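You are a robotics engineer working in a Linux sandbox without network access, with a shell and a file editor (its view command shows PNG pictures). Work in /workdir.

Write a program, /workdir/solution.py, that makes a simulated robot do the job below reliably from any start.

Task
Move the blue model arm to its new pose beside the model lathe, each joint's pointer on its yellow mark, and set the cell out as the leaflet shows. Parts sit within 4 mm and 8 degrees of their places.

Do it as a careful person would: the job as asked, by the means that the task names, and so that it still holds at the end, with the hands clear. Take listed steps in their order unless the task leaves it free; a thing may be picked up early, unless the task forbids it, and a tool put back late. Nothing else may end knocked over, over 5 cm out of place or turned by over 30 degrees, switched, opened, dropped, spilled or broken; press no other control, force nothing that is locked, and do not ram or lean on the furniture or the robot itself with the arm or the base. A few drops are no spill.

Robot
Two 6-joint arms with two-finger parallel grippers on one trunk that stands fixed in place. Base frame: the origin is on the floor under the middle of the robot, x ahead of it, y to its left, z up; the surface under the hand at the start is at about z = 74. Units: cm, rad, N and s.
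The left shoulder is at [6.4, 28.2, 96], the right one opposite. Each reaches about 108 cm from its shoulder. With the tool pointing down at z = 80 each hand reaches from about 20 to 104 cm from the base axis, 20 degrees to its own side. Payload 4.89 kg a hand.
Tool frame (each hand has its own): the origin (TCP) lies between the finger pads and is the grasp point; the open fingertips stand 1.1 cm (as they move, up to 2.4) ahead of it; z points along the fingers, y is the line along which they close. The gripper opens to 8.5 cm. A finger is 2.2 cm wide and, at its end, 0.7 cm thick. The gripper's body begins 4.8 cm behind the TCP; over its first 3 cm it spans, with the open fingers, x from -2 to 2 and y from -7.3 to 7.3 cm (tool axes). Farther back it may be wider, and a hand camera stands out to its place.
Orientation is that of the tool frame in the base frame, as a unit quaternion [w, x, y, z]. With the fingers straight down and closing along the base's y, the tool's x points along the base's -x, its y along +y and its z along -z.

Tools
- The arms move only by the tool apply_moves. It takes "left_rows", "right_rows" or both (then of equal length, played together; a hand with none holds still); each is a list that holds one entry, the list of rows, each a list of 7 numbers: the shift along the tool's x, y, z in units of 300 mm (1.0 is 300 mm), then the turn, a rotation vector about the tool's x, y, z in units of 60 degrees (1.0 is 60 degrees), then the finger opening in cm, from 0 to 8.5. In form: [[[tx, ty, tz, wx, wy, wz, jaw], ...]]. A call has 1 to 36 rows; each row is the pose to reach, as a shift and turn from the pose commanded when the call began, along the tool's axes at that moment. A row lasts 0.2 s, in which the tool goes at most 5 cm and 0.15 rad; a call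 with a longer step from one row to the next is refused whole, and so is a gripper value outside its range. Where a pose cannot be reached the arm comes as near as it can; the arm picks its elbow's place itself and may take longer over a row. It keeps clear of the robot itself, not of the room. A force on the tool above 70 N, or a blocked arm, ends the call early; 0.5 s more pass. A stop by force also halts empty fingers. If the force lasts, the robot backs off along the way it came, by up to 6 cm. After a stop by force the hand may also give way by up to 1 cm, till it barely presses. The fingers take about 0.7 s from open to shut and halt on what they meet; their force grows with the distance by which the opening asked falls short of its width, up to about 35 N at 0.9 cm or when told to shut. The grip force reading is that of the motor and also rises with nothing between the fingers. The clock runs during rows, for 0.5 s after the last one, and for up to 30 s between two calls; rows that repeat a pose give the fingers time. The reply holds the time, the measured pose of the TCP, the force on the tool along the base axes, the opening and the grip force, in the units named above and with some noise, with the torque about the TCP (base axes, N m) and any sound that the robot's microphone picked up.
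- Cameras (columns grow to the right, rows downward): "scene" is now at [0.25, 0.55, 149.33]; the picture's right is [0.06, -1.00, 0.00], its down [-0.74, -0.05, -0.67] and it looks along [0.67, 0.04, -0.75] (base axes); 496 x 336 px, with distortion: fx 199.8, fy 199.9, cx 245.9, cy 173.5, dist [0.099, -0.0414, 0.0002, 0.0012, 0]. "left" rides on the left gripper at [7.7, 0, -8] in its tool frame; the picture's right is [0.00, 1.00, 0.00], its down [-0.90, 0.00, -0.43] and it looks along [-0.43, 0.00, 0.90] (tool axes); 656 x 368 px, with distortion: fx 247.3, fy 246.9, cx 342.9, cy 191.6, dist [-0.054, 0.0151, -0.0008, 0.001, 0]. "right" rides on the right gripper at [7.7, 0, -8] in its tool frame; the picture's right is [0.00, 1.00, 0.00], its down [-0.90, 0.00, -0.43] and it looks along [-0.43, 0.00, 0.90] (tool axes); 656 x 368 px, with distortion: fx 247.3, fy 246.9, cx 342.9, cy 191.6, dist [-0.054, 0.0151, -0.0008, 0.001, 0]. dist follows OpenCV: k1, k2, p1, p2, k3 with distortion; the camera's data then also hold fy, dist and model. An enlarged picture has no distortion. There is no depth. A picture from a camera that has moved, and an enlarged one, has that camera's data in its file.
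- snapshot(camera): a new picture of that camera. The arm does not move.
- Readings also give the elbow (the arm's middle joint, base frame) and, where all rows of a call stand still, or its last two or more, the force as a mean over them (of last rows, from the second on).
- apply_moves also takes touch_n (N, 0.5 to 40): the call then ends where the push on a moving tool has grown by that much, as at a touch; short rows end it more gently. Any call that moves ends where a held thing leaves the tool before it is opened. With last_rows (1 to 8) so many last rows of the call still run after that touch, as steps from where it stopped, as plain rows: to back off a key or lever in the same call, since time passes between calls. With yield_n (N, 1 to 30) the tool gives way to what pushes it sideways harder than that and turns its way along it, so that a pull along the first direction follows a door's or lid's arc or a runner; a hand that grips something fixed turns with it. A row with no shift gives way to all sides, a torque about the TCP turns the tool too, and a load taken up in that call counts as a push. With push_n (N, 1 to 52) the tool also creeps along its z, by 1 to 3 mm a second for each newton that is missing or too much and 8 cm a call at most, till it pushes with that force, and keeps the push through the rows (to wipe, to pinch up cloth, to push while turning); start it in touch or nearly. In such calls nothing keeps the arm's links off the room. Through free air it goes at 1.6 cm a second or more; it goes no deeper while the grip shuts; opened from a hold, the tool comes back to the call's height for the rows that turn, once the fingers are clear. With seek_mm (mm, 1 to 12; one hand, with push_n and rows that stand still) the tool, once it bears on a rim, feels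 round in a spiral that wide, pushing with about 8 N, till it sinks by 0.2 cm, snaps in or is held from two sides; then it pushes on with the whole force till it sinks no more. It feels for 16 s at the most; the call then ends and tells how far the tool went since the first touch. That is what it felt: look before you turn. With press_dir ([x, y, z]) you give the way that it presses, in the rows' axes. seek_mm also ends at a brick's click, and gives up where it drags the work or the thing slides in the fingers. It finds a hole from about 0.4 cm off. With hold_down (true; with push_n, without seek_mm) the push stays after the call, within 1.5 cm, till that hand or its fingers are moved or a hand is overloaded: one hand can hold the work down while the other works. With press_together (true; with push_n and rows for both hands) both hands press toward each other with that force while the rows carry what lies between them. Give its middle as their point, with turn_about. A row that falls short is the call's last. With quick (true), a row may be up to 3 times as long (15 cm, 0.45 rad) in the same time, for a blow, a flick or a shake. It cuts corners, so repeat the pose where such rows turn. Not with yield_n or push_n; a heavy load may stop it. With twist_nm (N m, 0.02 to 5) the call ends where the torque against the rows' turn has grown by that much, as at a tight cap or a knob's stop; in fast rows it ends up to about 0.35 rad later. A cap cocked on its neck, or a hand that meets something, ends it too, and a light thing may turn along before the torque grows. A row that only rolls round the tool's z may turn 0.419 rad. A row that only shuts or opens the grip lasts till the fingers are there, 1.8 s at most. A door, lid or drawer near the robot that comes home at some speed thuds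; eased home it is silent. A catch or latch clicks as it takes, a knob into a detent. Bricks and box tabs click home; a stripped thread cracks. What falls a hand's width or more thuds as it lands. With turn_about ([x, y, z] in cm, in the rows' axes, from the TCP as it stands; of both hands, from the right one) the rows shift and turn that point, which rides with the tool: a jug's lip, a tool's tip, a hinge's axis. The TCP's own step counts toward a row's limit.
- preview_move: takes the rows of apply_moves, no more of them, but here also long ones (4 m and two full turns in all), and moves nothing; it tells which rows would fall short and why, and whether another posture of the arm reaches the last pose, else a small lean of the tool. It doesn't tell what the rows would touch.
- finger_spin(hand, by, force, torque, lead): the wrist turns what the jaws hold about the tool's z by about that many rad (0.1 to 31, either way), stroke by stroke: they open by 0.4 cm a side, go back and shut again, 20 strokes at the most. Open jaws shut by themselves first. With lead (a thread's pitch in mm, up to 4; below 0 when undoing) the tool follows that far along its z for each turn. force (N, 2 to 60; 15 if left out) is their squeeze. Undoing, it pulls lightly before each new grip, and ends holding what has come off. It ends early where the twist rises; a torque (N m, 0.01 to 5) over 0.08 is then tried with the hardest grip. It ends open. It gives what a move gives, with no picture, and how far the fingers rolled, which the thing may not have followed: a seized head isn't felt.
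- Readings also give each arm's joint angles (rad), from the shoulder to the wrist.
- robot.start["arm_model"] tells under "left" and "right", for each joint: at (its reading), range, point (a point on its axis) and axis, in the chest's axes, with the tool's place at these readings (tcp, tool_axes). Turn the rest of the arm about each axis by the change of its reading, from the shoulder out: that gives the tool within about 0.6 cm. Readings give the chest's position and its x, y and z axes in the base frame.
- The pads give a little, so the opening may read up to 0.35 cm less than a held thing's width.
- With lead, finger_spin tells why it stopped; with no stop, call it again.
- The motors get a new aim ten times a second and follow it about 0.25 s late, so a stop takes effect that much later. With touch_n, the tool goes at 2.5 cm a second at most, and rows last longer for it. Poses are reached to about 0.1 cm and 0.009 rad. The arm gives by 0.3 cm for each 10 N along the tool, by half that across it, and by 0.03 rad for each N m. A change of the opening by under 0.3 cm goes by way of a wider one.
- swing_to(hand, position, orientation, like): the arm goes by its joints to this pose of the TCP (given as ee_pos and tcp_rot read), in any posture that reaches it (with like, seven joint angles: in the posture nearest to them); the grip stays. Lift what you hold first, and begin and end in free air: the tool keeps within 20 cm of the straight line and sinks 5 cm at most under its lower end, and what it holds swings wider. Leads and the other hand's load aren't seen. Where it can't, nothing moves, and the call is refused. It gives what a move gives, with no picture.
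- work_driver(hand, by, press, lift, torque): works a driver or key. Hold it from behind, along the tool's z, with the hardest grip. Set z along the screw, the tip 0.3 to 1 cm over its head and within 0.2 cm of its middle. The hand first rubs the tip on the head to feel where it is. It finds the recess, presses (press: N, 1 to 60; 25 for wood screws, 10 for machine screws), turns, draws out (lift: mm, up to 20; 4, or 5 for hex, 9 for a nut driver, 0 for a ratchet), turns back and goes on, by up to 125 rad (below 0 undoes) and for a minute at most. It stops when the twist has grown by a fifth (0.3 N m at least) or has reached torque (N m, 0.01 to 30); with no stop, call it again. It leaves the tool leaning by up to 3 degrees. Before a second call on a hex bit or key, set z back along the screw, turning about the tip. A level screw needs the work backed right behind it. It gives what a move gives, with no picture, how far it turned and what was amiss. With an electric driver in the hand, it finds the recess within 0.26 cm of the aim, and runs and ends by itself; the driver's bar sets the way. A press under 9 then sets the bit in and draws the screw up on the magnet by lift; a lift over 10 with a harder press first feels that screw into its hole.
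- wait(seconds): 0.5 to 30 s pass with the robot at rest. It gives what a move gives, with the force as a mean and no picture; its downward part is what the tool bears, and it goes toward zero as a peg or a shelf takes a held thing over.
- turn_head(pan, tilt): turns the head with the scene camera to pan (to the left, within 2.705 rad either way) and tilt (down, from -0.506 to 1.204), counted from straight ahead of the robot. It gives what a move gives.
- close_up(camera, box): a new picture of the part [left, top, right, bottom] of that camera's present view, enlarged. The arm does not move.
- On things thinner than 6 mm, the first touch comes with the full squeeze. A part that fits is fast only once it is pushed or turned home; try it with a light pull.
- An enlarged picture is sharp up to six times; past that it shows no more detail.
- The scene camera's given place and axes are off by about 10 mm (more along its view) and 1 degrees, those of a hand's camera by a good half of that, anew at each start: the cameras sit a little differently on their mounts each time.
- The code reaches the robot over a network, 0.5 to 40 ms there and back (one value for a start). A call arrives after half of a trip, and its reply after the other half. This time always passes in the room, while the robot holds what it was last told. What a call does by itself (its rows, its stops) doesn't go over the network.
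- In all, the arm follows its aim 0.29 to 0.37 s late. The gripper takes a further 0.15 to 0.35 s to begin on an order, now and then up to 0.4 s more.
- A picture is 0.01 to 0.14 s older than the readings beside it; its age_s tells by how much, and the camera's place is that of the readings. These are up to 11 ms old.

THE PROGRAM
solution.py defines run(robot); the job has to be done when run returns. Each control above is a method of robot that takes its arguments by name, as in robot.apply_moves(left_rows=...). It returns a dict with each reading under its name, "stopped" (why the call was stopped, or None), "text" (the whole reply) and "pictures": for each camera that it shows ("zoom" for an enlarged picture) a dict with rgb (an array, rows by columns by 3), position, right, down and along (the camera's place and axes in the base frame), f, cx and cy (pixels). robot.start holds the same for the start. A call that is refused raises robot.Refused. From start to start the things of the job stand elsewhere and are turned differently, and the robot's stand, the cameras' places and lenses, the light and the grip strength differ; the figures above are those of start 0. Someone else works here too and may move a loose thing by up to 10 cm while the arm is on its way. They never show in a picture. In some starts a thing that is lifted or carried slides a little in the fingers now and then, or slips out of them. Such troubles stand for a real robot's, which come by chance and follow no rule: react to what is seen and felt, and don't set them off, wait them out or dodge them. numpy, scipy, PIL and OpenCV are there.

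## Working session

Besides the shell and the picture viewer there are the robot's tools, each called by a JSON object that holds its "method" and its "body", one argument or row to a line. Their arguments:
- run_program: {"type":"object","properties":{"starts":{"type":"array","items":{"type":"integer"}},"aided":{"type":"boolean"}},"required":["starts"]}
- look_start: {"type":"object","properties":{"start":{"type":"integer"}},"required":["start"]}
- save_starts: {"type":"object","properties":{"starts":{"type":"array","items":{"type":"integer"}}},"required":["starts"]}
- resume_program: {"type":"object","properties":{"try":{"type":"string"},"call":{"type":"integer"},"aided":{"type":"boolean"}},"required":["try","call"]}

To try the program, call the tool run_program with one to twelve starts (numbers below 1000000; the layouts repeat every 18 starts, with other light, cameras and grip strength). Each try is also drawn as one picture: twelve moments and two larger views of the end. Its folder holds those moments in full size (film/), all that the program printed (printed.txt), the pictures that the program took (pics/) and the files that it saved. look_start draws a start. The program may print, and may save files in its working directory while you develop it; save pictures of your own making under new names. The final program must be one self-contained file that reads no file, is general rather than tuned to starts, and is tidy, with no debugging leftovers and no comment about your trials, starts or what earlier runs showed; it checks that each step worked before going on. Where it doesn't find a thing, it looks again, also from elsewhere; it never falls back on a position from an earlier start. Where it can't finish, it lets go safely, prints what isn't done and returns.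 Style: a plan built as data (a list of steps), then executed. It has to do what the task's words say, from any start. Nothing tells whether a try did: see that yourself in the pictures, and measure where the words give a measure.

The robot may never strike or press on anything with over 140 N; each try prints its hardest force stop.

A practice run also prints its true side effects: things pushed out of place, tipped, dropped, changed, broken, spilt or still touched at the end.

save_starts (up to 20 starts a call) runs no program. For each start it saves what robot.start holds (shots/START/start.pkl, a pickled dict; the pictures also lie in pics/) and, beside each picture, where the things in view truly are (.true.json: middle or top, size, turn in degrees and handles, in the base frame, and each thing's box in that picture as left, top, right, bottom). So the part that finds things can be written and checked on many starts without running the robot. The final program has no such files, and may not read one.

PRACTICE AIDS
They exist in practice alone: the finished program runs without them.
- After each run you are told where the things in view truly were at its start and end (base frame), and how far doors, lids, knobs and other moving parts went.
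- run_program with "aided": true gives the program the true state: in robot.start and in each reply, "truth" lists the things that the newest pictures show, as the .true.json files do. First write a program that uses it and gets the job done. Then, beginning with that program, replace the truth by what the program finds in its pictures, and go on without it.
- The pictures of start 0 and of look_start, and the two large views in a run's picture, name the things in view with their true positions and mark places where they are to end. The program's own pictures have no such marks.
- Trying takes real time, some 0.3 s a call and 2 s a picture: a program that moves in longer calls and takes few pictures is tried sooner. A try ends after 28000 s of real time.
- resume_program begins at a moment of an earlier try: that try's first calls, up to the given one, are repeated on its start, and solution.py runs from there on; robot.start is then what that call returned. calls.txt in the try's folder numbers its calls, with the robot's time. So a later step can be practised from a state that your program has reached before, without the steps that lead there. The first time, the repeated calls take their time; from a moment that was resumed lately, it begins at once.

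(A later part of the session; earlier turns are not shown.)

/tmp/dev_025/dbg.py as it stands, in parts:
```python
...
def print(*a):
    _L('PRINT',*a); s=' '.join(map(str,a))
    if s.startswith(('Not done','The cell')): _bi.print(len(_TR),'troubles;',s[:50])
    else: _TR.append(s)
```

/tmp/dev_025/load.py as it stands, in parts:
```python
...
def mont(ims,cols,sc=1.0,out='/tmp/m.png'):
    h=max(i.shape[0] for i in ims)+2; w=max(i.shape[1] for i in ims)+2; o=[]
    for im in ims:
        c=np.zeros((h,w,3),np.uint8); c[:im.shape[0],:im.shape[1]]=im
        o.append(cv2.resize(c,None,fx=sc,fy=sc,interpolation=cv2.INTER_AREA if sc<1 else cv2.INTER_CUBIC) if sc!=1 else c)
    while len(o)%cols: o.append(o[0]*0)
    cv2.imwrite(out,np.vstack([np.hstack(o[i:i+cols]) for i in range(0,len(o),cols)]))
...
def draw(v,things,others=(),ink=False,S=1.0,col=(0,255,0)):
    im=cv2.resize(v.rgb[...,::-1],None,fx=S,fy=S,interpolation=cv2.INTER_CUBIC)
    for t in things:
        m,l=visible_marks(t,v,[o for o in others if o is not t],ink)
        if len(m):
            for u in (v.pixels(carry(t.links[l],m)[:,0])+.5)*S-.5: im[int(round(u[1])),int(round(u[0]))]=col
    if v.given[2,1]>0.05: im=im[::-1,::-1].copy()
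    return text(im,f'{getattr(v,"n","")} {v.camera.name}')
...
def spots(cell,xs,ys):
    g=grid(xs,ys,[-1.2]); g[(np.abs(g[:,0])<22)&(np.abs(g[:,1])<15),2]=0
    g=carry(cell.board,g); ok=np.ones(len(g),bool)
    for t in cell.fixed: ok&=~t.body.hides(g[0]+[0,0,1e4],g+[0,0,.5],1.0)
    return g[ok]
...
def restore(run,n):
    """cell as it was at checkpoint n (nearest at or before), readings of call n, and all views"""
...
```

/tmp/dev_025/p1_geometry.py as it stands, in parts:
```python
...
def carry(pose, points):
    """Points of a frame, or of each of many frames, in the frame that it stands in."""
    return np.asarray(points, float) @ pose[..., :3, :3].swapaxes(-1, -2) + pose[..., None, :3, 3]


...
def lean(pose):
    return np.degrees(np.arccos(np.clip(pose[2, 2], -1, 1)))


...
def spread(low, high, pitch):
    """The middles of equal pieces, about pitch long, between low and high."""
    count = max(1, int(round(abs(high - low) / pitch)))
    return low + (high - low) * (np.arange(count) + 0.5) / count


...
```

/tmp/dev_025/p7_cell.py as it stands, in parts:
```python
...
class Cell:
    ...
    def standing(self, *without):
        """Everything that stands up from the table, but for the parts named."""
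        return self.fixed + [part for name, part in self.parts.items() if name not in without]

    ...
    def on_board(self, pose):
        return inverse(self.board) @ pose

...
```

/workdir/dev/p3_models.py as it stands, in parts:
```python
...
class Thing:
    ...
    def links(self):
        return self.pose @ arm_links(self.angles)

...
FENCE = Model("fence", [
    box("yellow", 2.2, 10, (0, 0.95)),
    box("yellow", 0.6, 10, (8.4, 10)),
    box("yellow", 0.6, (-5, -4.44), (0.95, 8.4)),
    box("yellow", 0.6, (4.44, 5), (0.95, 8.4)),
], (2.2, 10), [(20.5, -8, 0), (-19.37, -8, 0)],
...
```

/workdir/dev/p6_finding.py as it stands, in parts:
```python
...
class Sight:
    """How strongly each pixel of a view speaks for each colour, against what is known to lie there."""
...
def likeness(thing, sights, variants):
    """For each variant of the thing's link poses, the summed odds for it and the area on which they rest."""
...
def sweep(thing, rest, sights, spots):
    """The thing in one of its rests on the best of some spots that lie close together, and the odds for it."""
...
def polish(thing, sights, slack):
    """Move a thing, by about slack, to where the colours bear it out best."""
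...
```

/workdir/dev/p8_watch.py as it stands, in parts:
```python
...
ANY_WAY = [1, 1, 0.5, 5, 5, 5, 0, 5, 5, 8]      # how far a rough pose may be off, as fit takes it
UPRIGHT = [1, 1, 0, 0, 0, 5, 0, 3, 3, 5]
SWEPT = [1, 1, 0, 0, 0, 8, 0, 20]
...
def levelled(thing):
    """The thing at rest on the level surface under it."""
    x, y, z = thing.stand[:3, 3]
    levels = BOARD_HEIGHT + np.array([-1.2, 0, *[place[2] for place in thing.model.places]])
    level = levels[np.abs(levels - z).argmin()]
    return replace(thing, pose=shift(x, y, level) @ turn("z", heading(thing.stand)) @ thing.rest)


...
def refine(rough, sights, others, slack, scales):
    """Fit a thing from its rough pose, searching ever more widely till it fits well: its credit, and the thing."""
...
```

```bash
cd /workdir && cat dev/p7_*.py dev/p4_*.py
```

```text
# ---------------------------------------------------------------- the cell as it is known

ROOMY, TIGHT = 2.5, 0.6     # the clearance that is sought, and the least that will do
OVER_ALL = BOARD_HEIGHT + TALLEST + 4       # at this height the tool passes over any loose part
STRIDE = np.array([1, 1, 1, 0.25, 0.25, 0.18])      # how many cm a unit of each tool coordinate counts for
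SKIM = 2.0                  # how high a part is carried over what lies beneath it


def cheapest_way(costs, is_clear, patience):
    """The nodes after the first on a cheap way from node 0 to node 1, and its cost; legs are checked as needed."""
    to_go = 1.3 * dijkstra(costs, indices=1)
    costs = costs.copy()
    costs[:, 0] = np.inf
    ways, spent = {0: []}, {0: 0.0}
    for _ in range(patience):
        reached = list(ways)
        totals = np.array(list(spent.values()))[:, None] + costs[reached] + to_go
        row, node = np.unravel_index(totals.argmin(), totals.shape)
        if np.isinf(totals[row, node]):
            break
        last = reached[row]
        if is_clear(last, node):
            ways[node], spent[node] = ways[last] + [node], spent[last] + costs[last, node]
            costs[:, node] = np.inf
            if node == 1:
                return ways[1], spent[1]
        costs[last, node] = np.inf
    return [], np.inf


class Cell:
    """What is known of the table, and how to move and look about in it."""

    def __init__(self, robot):
        self.link = Link(robot)
        self.hands = [Hand(self.link, side) for side in SIDES]
        self.scene = Camera(self.link, "scene")
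        self.cameras = {hand: Camera(self.link, hand.side, hand) for hand in self.hands}
        self.board = self.pegs = self.lowest = self.highest = None
        self.ground, self.fixed = [], []
        self.surveys = 0            # how often the whole table has been looked over
        self.parts = {}             # each part as it was last seen
        self.missing = set(PARTS)   # the parts that have to be looked for
        self.seated = {}            # the place of each part that was seen to sit on its pegs
        self.marks = {}             # the angle of each joint's yellow mark
        self.doubtful = set()       # the parts that need a close look before they are gripped
        self.losses = Counter()     # how often each part was not found where it should have been
        self.faint = {name: [] for name in PARTS}       # the poses at which the scene camera has missed each part
        self.tried = Counter()      # how often each hand has tried each grasp
        self.chance = np.random.default_rng(0)
        self.calibrated = self.cramped = self.checked = False

    def set_board(self, pose):
        self.board = pose
        self.ground = [Thing(model, pose) for model in (BOARD, TABLE)]
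        self.pegs = Thing(PEGS, pose)
        self.fixed = [Thing(model, pose) for model in (LATHE, LEAFLET)]
        self.lowest = self.relief(self.ground, 1.5, cv2.erode)
        self.highest = self.relief([*self.ground, self.pegs], 0.5)

    def other(self, hand):
        return self.hands[1 - self.hands.index(hand)]

    def nearer(self, point):
        return self.hands[0 if point[1] > 0 else 1]

    def standing(self, *without):
        """Everything that stands up from the table, but for the parts named."""
        return self.fixed + [part for name, part in self.parts.items() if name not in without]

    def loose(self, *without):
        """The names of the parts that do not sit on their pegs, but for those named."""
        return [name for name in self.parts if name not in self.seated and name not in without]

    def spots(self, xs, ys):
        """The points of the table and the board at these x and y of the board's frame, where a part can stand."""
        spots = grid(xs, ys, [-1.2])
        spots[over_board(spots), 2] = 0
        spots = carry(self.board, spots[over_table(spots)])
        for thing in self.fixed:
            spots = spots[~thing.body.hides(self.board[:3, 3] + [0, 0, 1e4], spots + [0, 0, 0.5], 0.5)]
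        return spots

    def patch(self, xs, ys, height=0.0):
        """The corners of a piece of the table, given in the board's frame."""
        return carry(self.board, grid(xs, ys, [-1.2, height]))

    def on_board(self, pose):
        return inverse(self.board) @ pose

    # -- moving

    def clearance(self, hand, tools, opening, things, near=(), load=np.zeros((0, 3))):
        """How far the arm and its load keep from everything at each of these tool poses, up to ROOMY.

        The ground and the things in near are well known, so the distance from them counts threefold.
        """
        middles, radii = arm_balls(hand.side, tools, opening)
        others, sizes = self.other(hand).balls()
        middles = np.concatenate([middles, carry(tools, load)], 1).reshape(-1, 3)
        radii = np.tile(np.r_[radii, np.zeros(len(load))], len(tools))
        gaps = [(cdist(middles, others) - sizes).min(1) - radii]
        gaps += [3 * thing.body.clearance(middles, radii, ROOMY / 3) for thing in (*self.ground, self.pegs, *near)]
        gaps += [thing.body.clearance(middles, radii, ROOMY) for thing in things]
        return np.minimum(np.min(gaps, 0).reshape(len(tools), -1).min(1), ease(hand.side, tools) / 2 - 1.5)

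    def waypoints(self, ends, count):
        """Tool coordinates through which an empty hand might pass between two ends."""
        tops = OVER_ALL + np.array([0, 5, 11, 18, 26])
        risen = [[x, y, max(z, top), *tilt, yaw]
                 for x, y, z, *own, yaw in ends for top in tops for tilt in (own, (0, 0))]
        midway = ends[0] + np.outer(self.chance.uniform(-0.5, 1.5, count).clip(0, 1), ends[1] - ends[0])
        strays = (self.chance.normal(size=(count, 6)) + [0, 0, 1, 0, 0, 0]) * [1, 1, 1, 1.5, 1.5, 3]
        return np.vstack([risen, midway + strays * self.chance.choice([1.5, 4, 12], (count, 1))])

    def relief(self, things, margin, pick=cv2.dilate):
        """A function that gives, for points, the greatest (or else the least) height of the things round them."""
        corner, size, pitch, eye = np.array([20, -85]), np.array([200, 340]), 0.5, np.array([65, 0, 1e5])
        floor = grid(*[start + pitch * np.arange(count) for start, count in zip(corner, size)], [0])
        parts = np.min([thing.body.reached(eye, floor) for thing in things], 0).clip(max=1)
        disc = cv2.getStructuringElement(cv2.MORPH_ELLIPSE, (1 + 2 * round(margin / pitch),) * 2)
        heights = pick(np.float32(eye[2] * (1 - parts)).reshape(size), disc)

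        def height(points):
            cells = ((points[..., :2] - corner) / pitch + 0.5).astype(int).clip(0, size - 1)
            return heights[cells[..., 0], cells[..., 1]]
        return height

    def fall(self, places, foot):
        """How far a load with this foot would fall from each of these places; uneven ground counts for more."""
        foot = carry(tools_at(places), foot)
        lowest, highest = self.lowest(foot).min(1), self.highest(foot).max(1)
        return (foot[..., 2].min(1) - lowest).clip(0, 20) + 4 * (highest - lowest > 0.3)

    def low_road(self, side, ends, opening, things, load, foot):
        """Tool coordinates along the way between two ends on which a load, held level, need be lifted least."""
        low, high = ends.min(0) - [24, 12, 0, 0, 0, 90], ends.max(0) + [12, 12, 0, 0, 0, 90]
        places = grid(np.arange(low[0], high[0], 2), np.arange(low[1], high[1], 2), [0], *ends[1, 3:5, None],
                      np.arange(low[5], high[5], 15))
        places = np.vstack([[[x, y, 0, *ends[1, 3:5], yaw] for x, y, *_, yaw in ends], places])
        tools = tools_at(places)
        hull = underside(tools[0], np.vstack([load, skin_of_balls(gripper_balls(opening))]))
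        points = carry(tools, hull)
        floor = SKIM + np.maximum(self.relief([*self.ground, self.pegs], 1.0)(points), self.relief(things, 2.5)(points))
        places[:, 2] = (floor - points[..., 2]).max(1)
        fall = self.fall(places, foot)
        fall[ease(side, tools_at(places)) < 8] = 100
        pairs = KDTree(places * STRIDE * [1, 1, 0, 1, 1, 1]).query_pairs(3.5, output_type="ndarray")
        steps = (places[pairs[:, 0]] - places[pairs[:, 1]]) * STRIDE
        costs = norm(steps) + norm(steps[:, [0, 1, 5]]) * fall[pairs].mean(1) + 1e-6
        after = dijkstra(csr_matrix((costs, pairs.T), (len(places),) * 2), False, 1, True)[1]
        way = [0]
        while way[-1] != 1:
            way.append(after[way[-1]])
        road, higher = places[way], places[way]
        higher[:, 2] = cv2.dilate(road[:, 2:3], np.ones((5, 1)))[:, 0]
        return np.unique(np.vstack([road, higher]), axis=0)

    def route(self, hand, start, goal, opening, things, load=np.zeros((0, 3))):
        """The poses at the corners of a clear way between two tool poses, and its cost.

        An empty hand keeps over the loose parts, which may have been moved; a load is kept low, for it may fall.
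        """
        def rooms(places):
            return self.clearance(hand, tools_at(places), opening, things, load=load)

        def is_clear(i, j):
            steps = np.linspace(nodes[i], nodes[j], 2 + int(lengths[i, j] / 1.2))
            wanted = min(1.6, 0.8 * room[i], 0.8 * room[j], room[i], room[j]) - 0.05
            return all(rooms(steps[k::5]).min() > wanted for k in (2, 0, 4, 1, 3) if k < len(steps))

        ends = coordinates(hand.side, np.array([start, goal]))
        if rooms(ends)[1] < 0:
            return [], np.inf
        if len(load):
            heights = carry(goal, load)[:, 2]
            foot = load[heights < heights.min() + 0.3]
            road = self.low_road(hand.side, ends, opening, things, load, foot)
            choices = [road, np.vstack([road, *[road[::3] + [0, 0, rise, 0, 0, 0] for rise in (3, 9)]])]
        else:
            choices = [self.waypoints(ends, count) for count in (0, 120, 400)]
        for nodes in choices:
            nodes = np.vstack([ends, nodes])
            room = rooms(nodes)
            usable = (room > min(1.2, room[:2].min())) | (np.arange(len(nodes)) < 2)
            nodes, room = nodes[usable], room[usable]
            lengths, sideways = (cdist(nodes * scale, nodes * scale) for scale in (STRIDE, STRIDE * [1, 1, 0, 1, 1, 1]))
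            risk = (ROOMY - room) / 2 + (0 if len(load) else 3 * (nodes[:, 2] < OVER_ALL - 0.1))
            risk = (risk + risk[:, None]) / 2
            for part in spread(0, 0.5, 1 / 6) if len(load) else ():
                falls = self.fall(((1 - part) * nodes[:, None] + part * nodes).reshape(-1, 6), foot).reshape(risk.shape)
                risk += (falls + falls.T) / 6
            way, cost = cheapest_way(8 + lengths + sideways * risk, is_clear, 900)
            if way:
                return list(tools_at(nodes[way])), cost
        return [], np.inf

    def travel(self, hand, goal):
        """Take the empty hand to a pose; tell whether there was a way."""
        corners, _ = self.route(hand, hand.aim, goal, hand.opening, self.standing())
        hand.go(*corners, pace=FREE)
        return bool(corners)

    def park(self, *hands):
        for hand in hands:
            if apart(hand.aim, hand.rest)[0] > 2 and not self.travel(hand, hand.rest):
                raise Trouble(f"the {hand.side} hand has no way back to rest")

    # -- looking

    def shoot(self, camera, points):
        balls = [np.concatenate(both) for both in zip(*[hand.balls() for hand in self.hands])]
        return camera.shoot(points, balls)

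    def look(self, hand, points, azimuth, elevation, distance, others=()):
        """A picture of the points, or None if there is no place near the one named from which they show.

        At azimuth 0 the camera looks from the board's front toward its back, at 90 toward its left.
        """
        camera = self.cameras[hand]
        target = (points.min(0) + points.max(0)) / 2
        for steeper, farther in ((0, 0), (0, 6), (10, 0), (10, 6), (20, 6)):
            tool = camera.viewpoint(target, heading(self.board) + 90 + azimuth, min(elevation + steeper, 85),
                                    distance + farther)
            eye = (tool @ camera.seat)[:3, 3]
            if (in_sight(eye, points, self.other(hand).balls(), others).mean() > 0.7
                    and self.clearance(hand, tool[None], hand.opening, self.standing())[0] > 0.9 * ROOMY
                    and self.travel(hand, tool)):
                return self.shoot(camera, points)
        return None

    def look_round(self, hand, points, azimuths, elevation, distance, others, count=2):
        """Pictures of the points from up to count sides that differ well."""
        views = {}
        for azimuth in azimuths:
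            if len(views) < count and all(abs(wrap(azimuth - taken)) >= 45 for taken in views):
                view = self.look(hand, points, azimuth, elevation, distance, others)
                views.update({azimuth: view} if view else {})
        return list(views.values())

# ---------------------------------------------------------------- the robot's arms

SIDES = {"left": 1, "right": -1}
SHOULDER = np.array([6.0, 42.0, 96.0])
UPPER_ARM, FOREARM, WRIST_ASIDE, WRIST_AHEAD, WRIST_TO_TCP = 42.5, 39.2, 13.4, 10.0, 24.2
JOINT_RANGES = np.array([[-170, -95, 18, -66, 20, -175], [170, 112, 164, 273, 150, 175]])
ROWS_PER_CALL, REST_ROWS = 36, 3
GRIP = 17.0     # the squeeze, in N, that holds any of the parts; a much harder one may crush them
FREE, CARRYING, GENTLE = (3.8, 7.8), (2.2, 6.0), (1.0, 3.5)   # cm and degrees per row at the most


def posture(side, tools):
    """For each tool pose the six joint angles, and the places of the joints along the arm."""
    mirror = np.array([1, SIDES[side], 1])
    x, z = tools[:, :3, 0] * mirror, tools[:, :3, 2] * mirror
    wrist = tools[:, :3, 3] * mirror - WRIST_TO_TCP * z - SHOULDER
    pan = np.arctan2(wrist[:, 1], wrist[:, 0]) + np.arcsin((WRIST_ASIDE / norm(wrist[:, :2])).clip(max=1))
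    ahead = np.c_[np.cos(pan), np.sin(pan), 0 * pan]
    aside = np.c_[-np.sin(pan), np.cos(pan), 0 * pan]
    axis = np.cross(z, aside)
    axis /= norm(axis)[:, None]
    end = wrist - WRIST_AHEAD * axis + WRIST_ASIDE * aside
    bend = np.arccos(((dot(end, end) - UPPER_ARM ** 2 - FOREARM ** 2) / (2 * UPPER_ARM * FOREARM)).clip(-1, 1))
    lift = (np.arctan2(dot(end, ahead), end[:, 2])
            - np.arctan2(FOREARM * np.sin(bend), UPPER_ARM + FOREARM * np.cos(bend)))
    elbow = UPPER_ARM * (np.sin(lift)[:, None] * ahead + np.cos(lift)[:, None] * [0, 0, 1])
    angles = np.c_[-pan, lift, bend, lift + bend + np.pi / 2 - np.arctan2(dot(axis, ahead), axis[:, 2]),
                   np.arccos(-dot(z, aside)), np.arctan2(dot(np.cross(axis, x), z), -dot(axis, x))]
    inward = WRIST_ASIDE * aside
    joints = np.stack([-inward, elbow - inward, elbow, end, end - inward, wrist], 1)
    return np.degrees(angles), (joints + SHOULDER) * mirror


def ease(side, tools):
    """How many degrees the joints keep from their ends at each tool pose; below zero if it is out of reach."""
    angles = posture(side, tools)[0]
    return np.minimum(angles - JOINT_RANGES[0], JOINT_RANGES[1] - angles).min(1)


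def gripper_balls(gap):
    """Balls (x, y, z, radius) that enclose the gripper, in the tool's frame."""
    tip = 5.715 * np.sqrt(1 - (0.655 - (8.5 - gap) / 11.43) ** 2) - 3.22
    finger = [(x, gap / 2 + 0.55, tip - z, 0.6) for x in (-0.55, 0.55) for z in (0.55, 1.6, 2.7)]
    finger += [(0, gap / 2 + 1.25, tip - 4.0, 1.25), (0, gap / 3 + 3.0, -4.7, 1.6),
               (0, gap / 6 + 4.3, -7.5, 1.9), (0, 1.8, -6.8, 2.0)]
    rest = [(0, 0, z, 3.9) for z in (-11, -14.5, -18, -21)]
    rest += [(-4.4, 0, -10.2, 2.7), (8.6, 0, -10, 2.4), (5.5, 0, -12.5, 2.2)]
    return np.array(finger + [(x, -y, z, r) for x, y, z, r in finger] + rest)


def skin_of_balls(balls):
    ways = grid(*[[-1, 0, 1]] * 3)
    ways = ways[ways.any(1)]
    return (balls[:, None, :3] + balls[:, None, 3:] * ways / norm(ways)[:, None]).reshape(-1, 3)


def underside(pose, points):
    """Those of a frame's points that are the lowest in their columns, with the frame at this pose."""
    columns = np.round(carry(pose, points)[:, :2] / 1.2)
    order = np.argsort(carry(pose, points)[:, 2])
    return points[order[np.unique(columns[order], axis=0, return_index=True)[1]]]


def arm_balls(side, tools, gap):
    """The middles of balls that enclose a whole arm at each of the tool poses, and their radii."""
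    joints = posture(side, tools)[1]
    gripper = gripper_balls(gap)
    middles, radii = [carry(tools, gripper[:, :3])], list(gripper[:, 3])
    for i, (count, radius) in enumerate([(7, 6.8), (2, 7.0), (7, 5.5), (3, 5.6), (2, 5.4)]):
        parts = np.linspace(0, 1, count + 1)[1:, None]
        middles.append(joints[:, i, None] + parts * (joints[:, i + 1] - joints[:, i])[:, None])
        radii += [radius] * count
    return np.concatenate(middles, 1), np.array(radii)


def coordinates(side, tools):
    """For each tool pose its place, its lean about two level axes of its own, and its yaw as the wrist counts it."""
    angles = posture(side, tools)[0]
    swing = np.cross([0, 0, -1], tools[:, :3, 2])
    swing *= (np.arccos(-tools[:, 2, 2].clip(-1, 1)) / np.maximum(norm(swing), 1e-9))[:, None]
    upright = Rotation.from_rotvec(-swing).as_matrix() @ tools[:, :3, :3]
    about = SIDES[side] * (angles[:, 5] - angles[:, 0])
    yaw = about + wrap(np.degrees(np.arctan2(-upright[:, 0, 1], upright[:, 1, 1])) - about)
    own = Rotation.from_rotvec(np.outer(-yaw, [0, 0, 1]), degrees=True).apply(np.degrees(swing))
    return np.c_[tools[:, :3, 3], own[:, :2], yaw]


def tools_at(places):
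    """The reverse of coordinates."""
    poses = np.tile(np.eye(4), (len(places), 1, 1))
    poses[:, :3, :3] = (Rotation.from_rotvec(places[:, 5:] * [0, 0, 1], degrees=True)
                        * Rotation.from_rotvec(places[:, 3:] * [1, 1, 0], degrees=True)).as_matrix()
    poses[:, :3, 3] = places[:, :3]
    return poses @ tool_down(0)


def straight(side, start, end):
    """The way between two tool poses, turning as the wrist can: poses for the parts of it gone."""
    first, last = coordinates(side, np.array([start, end]))
    return lambda parts: tools_at(first + np.outer(parts, last - first))


def extent(way):
    """The length and the turn that a way would have if it went at its greatest rates throughout."""
    poses = way(np.linspace(0, 1, 9))
    cosines = ((poses[:-1, :3, :3] * poses[1:, :3, :3]).sum((1, 2)) - 1) / 2
    lengths, angles = norm(np.diff(poses[:, :3, 3], axis=0)), np.degrees(np.arccos(cosines.clip(-1, 1)))
    return 8 * np.array([lengths.max(), angles.max()])


def stations(way, pitch=(1.2, 5.0)):
    """Poses along a way, at most so many cm and degrees apart."""
    return way(np.linspace(0, 1, 2 + int((extent(way) / pitch).max())))


class Link:
    """The line to the robot; it keeps the newest readings."""

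    def __init__(self, robot):
        self.robot = robot
        self.readings = dict(robot.start)

    def call(self, control, **arguments):
        try:
            reply = getattr(self.robot, control)(**arguments)
        except self.robot.Refused as refusal:
            raise Trouble(f"{control} was refused: {refusal}") from None
        self.readings.update(reply)
        return reply


class Hand:
    """One of the robot's hands.  Rows count from the commanded pose, which aim keeps track of."""

    def __init__(self, link, side):
        self.link, self.side = link, side
        self.aim = self.pose
        self.rest = shift(34, SIDES[side] * 47, 110) @ tool_down(0)
        self.opening = min(self.gap, 8.5)
        self.holds = self.grasp = None      # the name of the part that its fingers are round, and how
        self.load = None                    # the pose in the tool's frame of the part that it carries

    @property
    def pose(self):
        w, x, y, z = self.link.readings[self.side + "_tcp_rot"]
        pose = shift(*self.link.readings[self.side + "_ee_pos"])
        pose[:3, :3] = Rotation.from_quat([x, y, z, w]).as_matrix()
        return pose

    @property
    def gap(self):
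        return self.link.readings[self.side + "_finger_gap"]

    @property
    def pinches(self):
        return self.gap > self.opening + 0.18

    @property
    def force(self):
        return np.array(self.link.readings[self.side + "_force"], float)

    def balls(self):
        middles, radii = arm_balls(self.side, self.pose[None], self.gap)
        return middles[0], radii

    def send(self, poses, **options):
        """Run one row for each pose; tell whether all of them ran."""
        back = inverse(self.aim)
        rows = [[*(step_of(back @ pose) / np.repeat([30, 60], 3)).tolist(), float(self.opening)] for pose in poses]
        stopped = self.link.call("apply_moves", **{self.side + "_rows": [rows]}, **options)["stopped"]
        distance, angle = apart(poses[-1], self.pose)
        if stopped or "push_n" in options or distance > 1.5 or angle > 5:
            self.aim = self.pose
            return not stopped and "push_n" in options
        self.aim = poses[-1]
        if norm(self.force) < 8 and not self.pinches:
            self.aim = self.aim @ nudge(0.15 * step_of(inverse(self.aim) @ self.pose))
        return True

    def glide(self, way, pace, settle=True, **options):
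        """Go along a way, starting and stopping softly; tell whether its end was reached."""
        size = extent(way)
        count = int(np.ceil(1.5 * (size / pace).max())) + 1
        if count > ROWS_PER_CALL - REST_ROWS or size[1] > 170:
            return (self.glide(lambda parts: way(parts / 2), pace, False, **options)
                    and self.glide(lambda parts: way(0.5 + parts / 2), pace, settle, **options))
        parts = np.r_[np.arange(1, count + 1) / count, np.ones(REST_ROWS if settle else 0)]
        return self.send(way(parts * parts * (3 - 2 * parts)), **options)

    def go(self, *poses, pace=GENTLE, **options):
        for pose in poses:
            if not self.glide(straight(self.side, self.aim, pose), pace, pose is poses[-1], **options):
                raise Trouble(self.link.readings["stopped"] or f"the {self.side} hand fell short of its aim")

    def set_fingers(self, opening):
        self.opening = opening
        self.send([self.aim] * 6)

    def squeeze(self, width):
        """Close the fingers on something about so wide, no harder than need be."""
        for short in (0.45, 0.77, 1.1):
            self.set_fingers(max(width - short, 0.0))
            if self.link.readings[self.side + "_grasp_force"] > GRIP:
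                break
```

```bash
cd /workdir && cat dev/dbg.py dev/tail.py dev/load.py dev/resume.py build.sh; ls runs | tail -15
```

```text
# ================= dev hooks (not part of the final program)
import functools as _ft, pickle as _pk, base64 as _b64, time as _tm
_TN={'model plinth':PLINTH,'model station':STATION,'model drilling machine':DRILL,'model magazine':MAGAZINE,'model fence':FENCE,'blue model arm':ARM}
_DEPTH=[0]; _CELL=[None]; _CK={}
def _f(x): return np.array2string(np.asarray(x,float),precision=2,suppress_small=True,separator=' ',max_line_width=300)
def _L(*a): log(f"{SPY.n:4d} t{_CELL[0].link.readings.get('clock',0):6.1f} c{_tm.process_time():5.0f} "+'  '*_DEPTH[0],*a)
def _err(t):
    L=_CELL[0].link.readings.get('truth')
    if not L: return ''
    J={u['name']:u['now'] for u in L if 'now' in u}; best=None
    for u in L:
        if _TN.get(u['name']) is t.model:
            P=shift(*u['centre'][:2],u['foot_top_z'][0])@turn('z',u['yaw'])
            for k in range(t.model.same):
                e=np.r_[(t.pose-P)[:3,3],wrap(heading(t.pose)-u['yaw']-360*k/t.model.same)]
                if best is None or norm(e[:3])+abs(e[3])/100<norm(best[0][:3])+abs(best[0][3])/100: best=(e,u['tilt'])
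    if best is None: return 'no truth'
    s=f"ERR {_f(best[0])} true tilt {best[1]}"
    if t.model is ARM: s+=' trueJ '+_f([J.get('model '+k,np.nan) for k in ('turret','upper arm','forearm','wrist')])
    return s
def _th(t):
    if t is None: return 'None'
    p=_CELL[0].on_board(t.pose)
    return f"{t.model.name} {_f(p[:3,3])} yaw {heading(p):.1f} lean {lean(p):.1f} "+(_f(t.angles) if t.model is ARM else '')+' '+_err(t)
def _short(a):
    if isinstance(a,Hand): return a.side
    if isinstance(a,Model): return a.name
    if isinstance(a,(str,int,float,tuple)): return str(a)
    if isinstance(a,Carry): return f"[{a.name} {a.hand.side} g{PARTS[a.name].grasps.index(a.grasp)} to {_f(_CELL[0].on_board(a.goal)[:3,3])} {heading(_CELL[0].on_board(a.goal)):.0f} cost {a.cost:.1f}]"
    if isinstance(a,list) and a and isinstance(a[0],int): return str(a)
    return ''
def _hook(name,after=None,quiet=False):
    f=globals()[name]
    @_ft.wraps(f)
    def g(*a,**k):
        if not quiet: _L('>',name,*[s for s in map(_short,a) if s])
        _DEPTH[0]+=1
        try: r=f(*a,**k)
        except Trouble as t:
            _L('TROUBLE in',name,t) if not getattr(t,'said',0) else None; t.said=1; raise
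        finally: _DEPTH[0]-=1
        if after: _L('<',name,after(r,*a,**k))
        return r
    globals()[name]=g
    for s in PLAN:
        if s.act is f: s.act=g
_hook('survey',lambda r,c:''.join('\n      '+n+' '+_th(t) for n,t in c.parts.items())+f'\n      board {_f(c.board[:3,3])} {heading(c.board):.2f} missing {c.missing} doubtful {c.doubtful}')
_hook('credit',lambda r,t,counts,s:f"{r>0} sup {support(counts):.2f} n {counts[...,0].sum():.0f} fill {_f(likeness(t,s,t.links[None])[:,0])}",True)
_hook('examine',lambda r,c,h,n,*a:_th(c.parts[n])+f' seated {c.seated.get(n)} doubtful {n in c.doubtful}')
_hook('track',lambda r,*a:_th(r),True)
_hook('next_carry',lambda r,*a:_short(r),True)
_hook('grip',lambda r,c,h,*a:f'gap {h.gap:.2f}')
_hook('follow_load',lambda r,*a:'SLID' if r else 'same',True)
_hook('read_dial',lambda r,a,j,*b:f'{j} {r}',True)
_hook('joint_path',lambda r,*a:_f(r).replace('\n','') if r else None,True)
_hook('best_lead',lambda r,c,h,G,p:G.index(r) if r else None,True)
_hook('set_down',lambda r,c,h,g:f'off goal {_f(step_of(inverse(g)@c.parts[h.holds].pose))}')
for _n in 'find_missing review release perform set_out let_go read_marks steady_base turn_joints lead free_base check_all carry_over'.split(): _hook(_n)
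_send=Hand.send
def _send2(s,poses,**o):
    r=_send(s,poses,**o); R=s.link.readings
    heard=[l.strip() for l in R['text'].splitlines() if 'heard' in l]
    if o or not r or heard or norm(s.force)>6 or s.holds:
        _L('send',s.side,len(poses),{k:v for k,v in o.items() if k!='press_dir'},r,'miss',_f((s.pose-poses[-1])[:3,3]),f'{apart(s.pose,poses[-1])[1]:.1f}','F',_f(s.force),f'gap {s.gap:.2f}',R['stopped'] or '',*heard)
    return r
Hand.send=_send2
_ALLG=[g for m in (PLINTH,ARM,STATION,DRILL,MAGAZINE,FENCE) for g in m.grasps]+BASE_GRASPS+FOREARM_GRASPS+HAND_GRASPS
def _save(c):
    d={k:(v.copy() if hasattr(v,'copy') else v) for k,v in vars(c).items() if k not in('link','hands','scene','cameras','ground','fixed','pegs','lowest','highest','parts','tried','chance')}
    d['parts']={n:(t.pose,t.angles) for n,t in c.parts.items()}
    d['cams']=[{k:v for k,v in vars(m).items() if k not in('link','hand')} for m in (c.scene,*c.cameras.values())]
    d['hands']=[{**{k:v for k,v in vars(h).items() if k!='link'},'grasp':_ALLG.index(h.grasp) if h.grasp in _ALLG else None} for h in c.hands]
    _CK[SPY.n]=d; _pk.dump(_CK,open('ck.pkl','wb'))
_init=Cell.__init__
def _init2(c,robot):
    _CELL[0]=c
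    if 'RESUME' not in globals(): return _init(c,robot)
    d=_pk.loads(_b64.b64decode(RESUME))
    robot.start=dict(robot.start); robot.start['pictures']={n:dict(f=1,cx=1,cy=1,rgb=np.zeros((2,2,3)),position=[0,0,0],right=[1,0,0],down=[0,1,0],along=[0,0,1]) for n in('scene','left','right')}
    _init(c,robot)
    for m,v in zip((c.scene,*c.cameras.values()),d.pop('cams')): vars(m).update(v)
    for h,v in zip(c.hands,d.pop('hands')): vars(h).update(v); h.grasp=None if v['grasp'] is None else _ALLG[v['grasp']]
    c.parts={n:Thing(PARTS[n],*v) for n,v in d.pop('parts').items()}
    vars(c).update(d); c.set_board(c.board)
Cell.__init__=_init2
class _Stop(BaseException): pass
_att0=attempt
def attempt(c,aim,act):
    def a(c):
        try: act(c)
        except Trouble: raise
        except Exception:
            log(_tb.format_exc()); __import__('sys').stdout.write('EXCEPTION '+_tb.format_exc().splitlines()[-1][:100]+'\n'); raise
    return _att0(c,aim,a)
for _s in PLAN:
    def _act(c,f=_s.act,s=_s):
        if c.calibrated: _save(c)
        if globals().get('STOP_AT') and STOP_AT in s.aim: raise _Stop
        _L('=== STEP',s.aim); f(c)
    _s.act=_act
_run0=run
def run(robot):
    try: _run0(robot)
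    except _Stop: pass
import builtins as _bi
_TR=[]
def print(*a):
    _L('PRINT',*a); s=' '.join(map(str,a))
    if s.startswith(('Not done','The cell')): _bi.print(len(_TR),'troubles;',s[:50])
    else: _TR.append(s)

# ================= dev harness (not part of the final program)
import pickle as _pickle, time as _time, traceback as _tb
_LOG = open("log.txt", "w"); _REC = open("rec.pkl", "wb"); _T0 = _time.time()
def log(*a): _LOG.write(' '.join(map(str, a)) + '\n'); _LOG.flush()
class _Spy:
    def __init__(s, robot):
        s._r = robot; s.start = robot.start; s.Refused = robot.Refused; s.n = 0; s.truth = {}
        _pickle.dump(("start", {}, dict(robot.start)), _REC)
    def __getattr__(s, name):
        f = getattr(s._r, name)
        def call(**kw):
            r = f(**kw); s.n += 1; _pickle.dump((name, kw, dict(r)), _REC); _REC.flush()
            return r
        return call
_run = run
def run(robot):
    np.set_printoptions(suppress=True, linewidth=220, precision=2)
    spy = _Spy(robot); globals()["SPY"] = spy
    try: _run(spy)
    except Exception:
        log(_tb.format_exc()); __import__('sys').stdout.write('EXCEPTION ' + _tb.format_exc().splitlines()[-1][:100] + '\n')
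    finally: log("real", round(_time.time() - _T0), "cpu", round(_time.process_time()))
import glob,sys,os,pickle,json,time
for _f in sorted(glob.glob('/workdir/dev/p[0-9]_*.py')): exec(compile(open(_f).read(),_f,'exec'),globals())
np.set_printoptions(suppress=True,linewidth=220,precision=3)
def mont(ims,cols,sc=1.0,out='/tmp/m.png'):
    h=max(i.shape[0] for i in ims)+2; w=max(i.shape[1] for i in ims)+2; o=[]
    for im in ims:
        c=np.zeros((h,w,3),np.uint8); c[:im.shape[0],:im.shape[1]]=im
        o.append(cv2.resize(c,None,fx=sc,fy=sc,interpolation=cv2.INTER_AREA if sc<1 else cv2.INTER_CUBIC) if sc!=1 else c)
    while len(o)%cols: o.append(o[0]*0)
    cv2.imwrite(out,np.vstack([np.hstack(o[i:i+cols]) for i in range(0,len(o),cols)]))
def records(run):
    out=[]
    with open(glob.glob(f'/workdir/runs/{run}/rec.pkl')[0],'rb') as f:
        while True:
            try: out.append(pickle.load(f))
            except EOFError: return out
def zooms(run): return [(i,k['camera'],r) for i,(n,k,r) in enumerate(records(run)) if n=='close_up']
def upright(p):
    im=p['rgb'][...,::-1].copy(); return im[::-1,::-1].copy() if p['down'][2]>0.05 else im
def text(im,s,y=14): cv2.putText(im,str(s),(3,y),0,0.5,(0,255,0),1); return im
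class Fake:
    Refused=RuntimeError
    def __init__(s,start): s.start=start
def rebuild(run):
    """cell and views (with .n = call number, .truth) from a record"""
    rec=records(run); cell=Cell(Fake(rec[0][2])); cams={c.name:c for c in [cell.scene,*cell.cameras.values()]}; views=[]
    for i,(n,k,r) in enumerate(rec):
        cell.link.readings.update(r)
        if n=='close_up':
            v=View(cams[k['camera']],r['pictures']['zoom'],[np.concatenate(b) for b in zip(*[h.balls() for h in cell.hands])])
            v.n=i; v.truth=r.get('truth'); v.rgb=r['pictures']['zoom']['rgb']; v.tools={h.side:h.pose for h in cell.hands}; views.append(v)
    return cell,views
def draw(v,things,others=(),ink=False,S=1.0,col=(0,255,0)):
    im=cv2.resize(v.rgb[...,::-1],None,fx=S,fy=S,interpolation=cv2.INTER_CUBIC)
    for t in things:
        m,l=visible_marks(t,v,[o for o in others if o is not t],ink)
        if len(m):
            for u in (v.pixels(carry(t.links[l],m)[:,0])+.5)*S-.5: im[int(round(u[1])),int(round(u[0]))]=col
    if v.given[2,1]>0.05: im=im[::-1,::-1].copy()
    return text(im,f'{getattr(v,"n","")} {v.camera.name}')
NAMES={'model plinth':PLINTH,'model station':STATION,'model drilling machine':DRILL,'model magazine':MAGAZINE,'model fence':FENCE,'blue model arm':ARM}
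def truths(lists):
    seen={}; joints={}
    for L in lists:
        for t in L or []:
            if t['name'] in NAMES: seen[(t['name'],round(t['centre'][0]/3),round(t['centre'][1]/3)) if t['name']=='model fence' else t['name']]=t
            elif 'now' in t: joints[t['name']]=t['now']
    out=[]
    for t in seen.values():
        m=NAMES[t['name']]; T=shift(*t['centre'][:2],t['foot_top_z'][0])@turn('z',t['yaw'])
        if t['tilt']>3: T=shift(*t['centre'])@turn('y',-t['tilt'])@turn('z',t['yaw'])@shift(z=-t['size'][2]/2)
        out.append(Thing(m,T,np.array([joints.get('model '+k,d) for k,d in zip(('turret','upper arm','forearm','wrist'),(0,-30,60,15))]) if m is ARM else (0,0,0,0)))
    return out
def calibrated(run):
    cell,views=rebuild(run); f=f'/tmp/cal_{run}.pkl'; cams=[cell.scene,*cell.cameras.values()]
    if not os.path.exists(f):
        cell.set_board(spot_board(views[0])); b,c=fit(cell.ground[0],views[:1],cell.fixed,[5,5,0,0,0,5],[3,1.5,.8]); cell.set_board(b.pose)
        b,c=fit(b,views[:18],cell.fixed,[5,5,0,0,0,3],[4,2.5,1.5,.8,.5],cams); cell.set_board(b.pose)
        b,c=fit(b,views[:18],cell.fixed,[5,5,0,0,0,3],[.5,.3,.2,.15],cams,True)
        pickle.dump((b.pose,[c.mount for c in cams]),open(f,'wb'))
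    b,ms=pickle.load(open(f,'rb')); cell.set_board(b)
    for c,m in zip(cams,ms): c.mount=m
    return cell,views
RUNS=[os.path.basename(p) for p in sorted(glob.glob('/workdir/runs/01[23]_*'))]
def whiten(cell,views):
    pts=carry(cell.board,grid(spread(-21,21,1),spread(-14,2,1),[0]))
    for c in [cell.scene,*cell.cameras.values()]:
        c.white=np.median(np.vstack([sample(v.tone,v.pixels(pts)[None])[0][v.shows(pts,cell.fixed)] for v in views if v.camera is c]),0)
def spots(cell,xs,ys):
    g=grid(xs,ys,[-1.2]); g[(np.abs(g[:,0])<22)&(np.abs(g[:,1])<15),2]=0
    g=carry(cell.board,g); ok=np.ones(len(g),bool)
    for t in cell.fixed: ok&=~t.body.hides(g[0]+[0,0,1e4],g+[0,0,.5],1.0)
    return g[ok]
def err(t,T):
    best=None
    for u in T:
        if u.model is t.model:
            for k in range(t.model.same):
                s=step_of(inverse(u.pose@turn('z',360*k/t.model.same))@t.pose); s[:2]=(t.pose-u.pose)[:2,3]
                if best is None or norm(s[:3])+abs(s[5])/100<norm(best[:3])+abs(best[5])/100: best=np.r_[s,(np.array(t.angles)-u.angles)]
    return best if t.model is ARM or best is None else best[:6]
class _Cam:
    def __init__(s,name,mount): s.hand=None; s.name=name; s.mount=mount; s.white=np.zeros(3)
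def oldviews(run,names):
    cams={'left':_Cam('left',nudge([-.445,-.135,-1.462,.056,.585,.279])),'right':_Cam('right',nudge([-.112,.227,-1.17,.086,.351,-.42]))}; out=[]
    for p in pickle.load(open(glob.glob(f'/workdir/runs/{run}*/pics.pkl')[0],'rb')):
        if p['name'] in names:
            v=View(cams[p['hand']],p,(np.array([[0,0,-999.]]),np.array([1.]))); v.rgb=p['rgb']; v.n=p['name']; out.append(v)
    return out
def layout(k):
    st=pickle.load(open(f'/workdir/shots/{k}/start.pkl','rb')); cell=Cell(Fake(st))
    L=[json.load(open(f))['things'] for f in glob.glob(f'/workdir/shots/{k}/pics/*.true.json')]; T=truths(L)
    p=st['pictures']['scene']; v=View(cell.scene,p,None); cell.set_board(spot_board(v)); v.balls=[np.concatenate(b) for b in zip(*[h.balls() for h in cell.hands])]; b=cell.board; cell.rough=b
    cell.set_board(shift(59+5*round((b[0,3]+2*(k==15)-59)/5),5*round(b[1,3]/5),75.2)@turn('z',-90))
    for t in T:
        n=[n for n in PARTS if PARTS[n] is t.model and n not in cell.parts][0]; cell.parts[n]=replace(t,angles=np.array(FOLDED,float))
    for h in cell.hands: put(cell,h,shift(34,SIDES[h.side]*47,110)@tool_down(0))
    return cell
def put(cell,h,pose):
    q=Rotation.from_matrix(pose[:3,:3]).as_quat(); cell.link.readings[h.side+'_tcp_rot']=[q[3],*q[:3]]; cell.link.readings[h.side+'_ee_pos']=pose[:3,3].tolist(); h.aim=pose
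_ALLG=[g for m in (PLINTH,ARM,STATION,DRILL,MAGAZINE,FENCE) for g in m.grasps]+BASE_GRASPS+FOREARM_GRASPS+HAND_GRASPS
def restore(run,n):
    """cell as it was at checkpoint n (nearest at or before), readings of call n, and all views"""
    ck=pickle.load(open(glob.glob(f'/workdir/runs/{run}/ck.pkl')[0],'rb')); d=ck[max(k for k in ck if k<=n)]; rec=records(run)
    st=dict(rec[0][2]); st['pictures']={n:dict(f=1,cx=1,cy=1,rgb=np.zeros((2,2,3)),position=[0,0,0],right=[1,0,0],down=[0,1,0],along=[0,0,1]) for n in('scene','left','right')}
    c=Cell(Fake(st)); cams={m.name:m for m in (c.scene,*c.cameras.values())}
    for m,v in zip(cams.values(),d.pop('cams')): vars(m).update(v)
    for h,v in zip(c.hands,d.pop('hands')): vars(h).update(v); h.grasp=None if v['grasp'] is None else _ALLG[v['grasp']]
    c.parts={n:Thing(PARTS[n],*v) for n,v in d.pop('parts').items()}; vars(c).update(d); c.set_board(c.board)
    views={}
    for i,(nm,k,r) in enumerate(rec):
        c.link.readings.update(r)
        if i==n: keep=dict(c.link.readings)
        if nm=='close_up':
            v=View(cams[k['camera']],r['pictures']['zoom'],[np.concatenate(b) for b in zip(*[h.balls() for h in c.hands])])
            v.n=i; v.truth=r.get('truth'); v.rgb=r['pictures']['zoom']['rgb']; v.tools={h.side:h.pose for h in c.hands}; views[i]=v
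    c.link.readings=keep
    if n not in ck:
        for h in c.hands: h.aim=h.pose
    return c,views
def rectify(v,T,o,u,w,ur,wr,S=60):
    """plane through o (frame T) spanned by u (right), w (up); ticks each cm"""
    us=np.arange(ur[0],ur[1],1/S); ws=np.arange(wr[1],wr[0],-1/S)
    P=np.array(o,float)+us[None,:,None]*np.array(u)+ws[:,None,None]*np.array(w)
    im=sample(v.rgb[...,::-1].copy(),v.pixels(carry(T,P.reshape(-1,3))).reshape(len(ws),len(us),2))
    im=(255*(im/255.)**0.6).astype(np.uint8)
    for a in np.arange(np.ceil(ur[0]),ur[1],1):
        for b in np.arange(np.ceil(wr[0]),wr[1],1): cv2.circle(im,(int((a-ur[0])*S),int((wr[1]-b)*S)),2 if a==0 or b==0 else 1,(0,0,255) if a==0 or b==0 else (0,255,0),-1)
    return im
# python3 dev/resume.py RUN CALL [STOP_AT]  -> /tmp/res.py (put first among the extras)
import sys,pickle,base64,glob
ck=pickle.load(open(glob.glob(f'/workdir/runs/{sys.argv[1]}/ck.pkl')[0],'rb'))
if len(sys.argv)<3: print(list(ck)); sys.exit()
open('/tmp/res.py','w').write(f"\nRESUME={base64.b64encode(pickle.dumps(ck[int(sys.argv[2])]))!r}\n"+(f"STOP_AT={sys.argv[3]!r}\n" if len(sys.argv)>3 else ''))
#!/bin/bash
# ./build.sh [extra dev files]  -> solution.py
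cd /workdir; cat dev/p[0-9]_*.py "$@" > solution.py; python3 -m py_compile solution.py && wc -l solution.py
024_start97
024_start98
024_start99
025_start108
025_start110
025_start111
025_start112
025_start113
025_start116
025_start118
025_start119
025_start120
025_start121
025_start122
025_start123
```

```bash
cd /workdir && cat > /tmp/v10.py <<'EOF'
exec(open('/workdir/dev/load.py').read())
c,views=restore('025_start123',436)
name='second fence'
V=[views[n] for n in sorted(views) if n>436][:3]; print([v.n for v in V])
print([t for t in V[0].truth if t['name']=='model fence'])
x,y,_=c.on_board(c.parts[name].pose)[:3,3]
spots_=c.spots(x+spread(-15,15,1.2),y+spread(-15,15,1.2))
others=c.standing(name)
sights=[Sight(v,c.ground,others) for v in V]
ims=[]
for rest in FENCE.rests:
    t0=time.time()
    odds,rough=sweep(c.parts[name],rest,sights,spots_)
    if not rough: continue
    rough=polish(polish(rough,sights,SWEPT),sights,0.8*np.array(ANY_WAY))
    w,t=refine(rough,sights,others,ANY_WAY,[0,.8,2.4])
    w2,t2=refine(levelled(rough),sights,others,UPRIGHT,[0])
    t=t or rough
    print(round(odds,1),likeness(rough,sights,rough.links[None])[:,0],round(w,2),round(w2,2),carry(t.pose,[[0,0,5]]),carry(c.on_board(t.pose),[[0,0,0],[0,0,10]]).ravel(),round(lean(t.stand),1),round(time.time()-t0,1))
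    ims.append(draw(V[0],[t]))
mont(ims,3,.8)
EOF
python3 /tmp/v10.py
```

```text
[438, 440, 442]
[{'name': 'model fence', 'centre': [56.0, -15.5, 80.2], 'size': [2.2, 10.0, 10.0], 'yaw': -90.0, 'tilt': 0, 'foot_top_z': [75.2, 85.2]}, {'name': 'model fence', 'centre': [60.1, 25.7, 75.9], 'size': [2.2, 10.0, 10.0], 'yaw': -98.0, 'tilt': 81, 'foot_top_z': [74.0, 77.8]}]
155.4 [204.559 120.662] 0.64 0.59 [[60.079 26.027 75.897]] [-16.124  -4.547   1.276 -25.97   -3.234   0.118] 1.9 1.7
100.1 [223.55  122.311] 0.84 0.61 [[60.078 25.726 75.8  ]] [-25.64   -3.205  -0.159 -15.851  -4.577   1.36 ] 13.7 1.5
```

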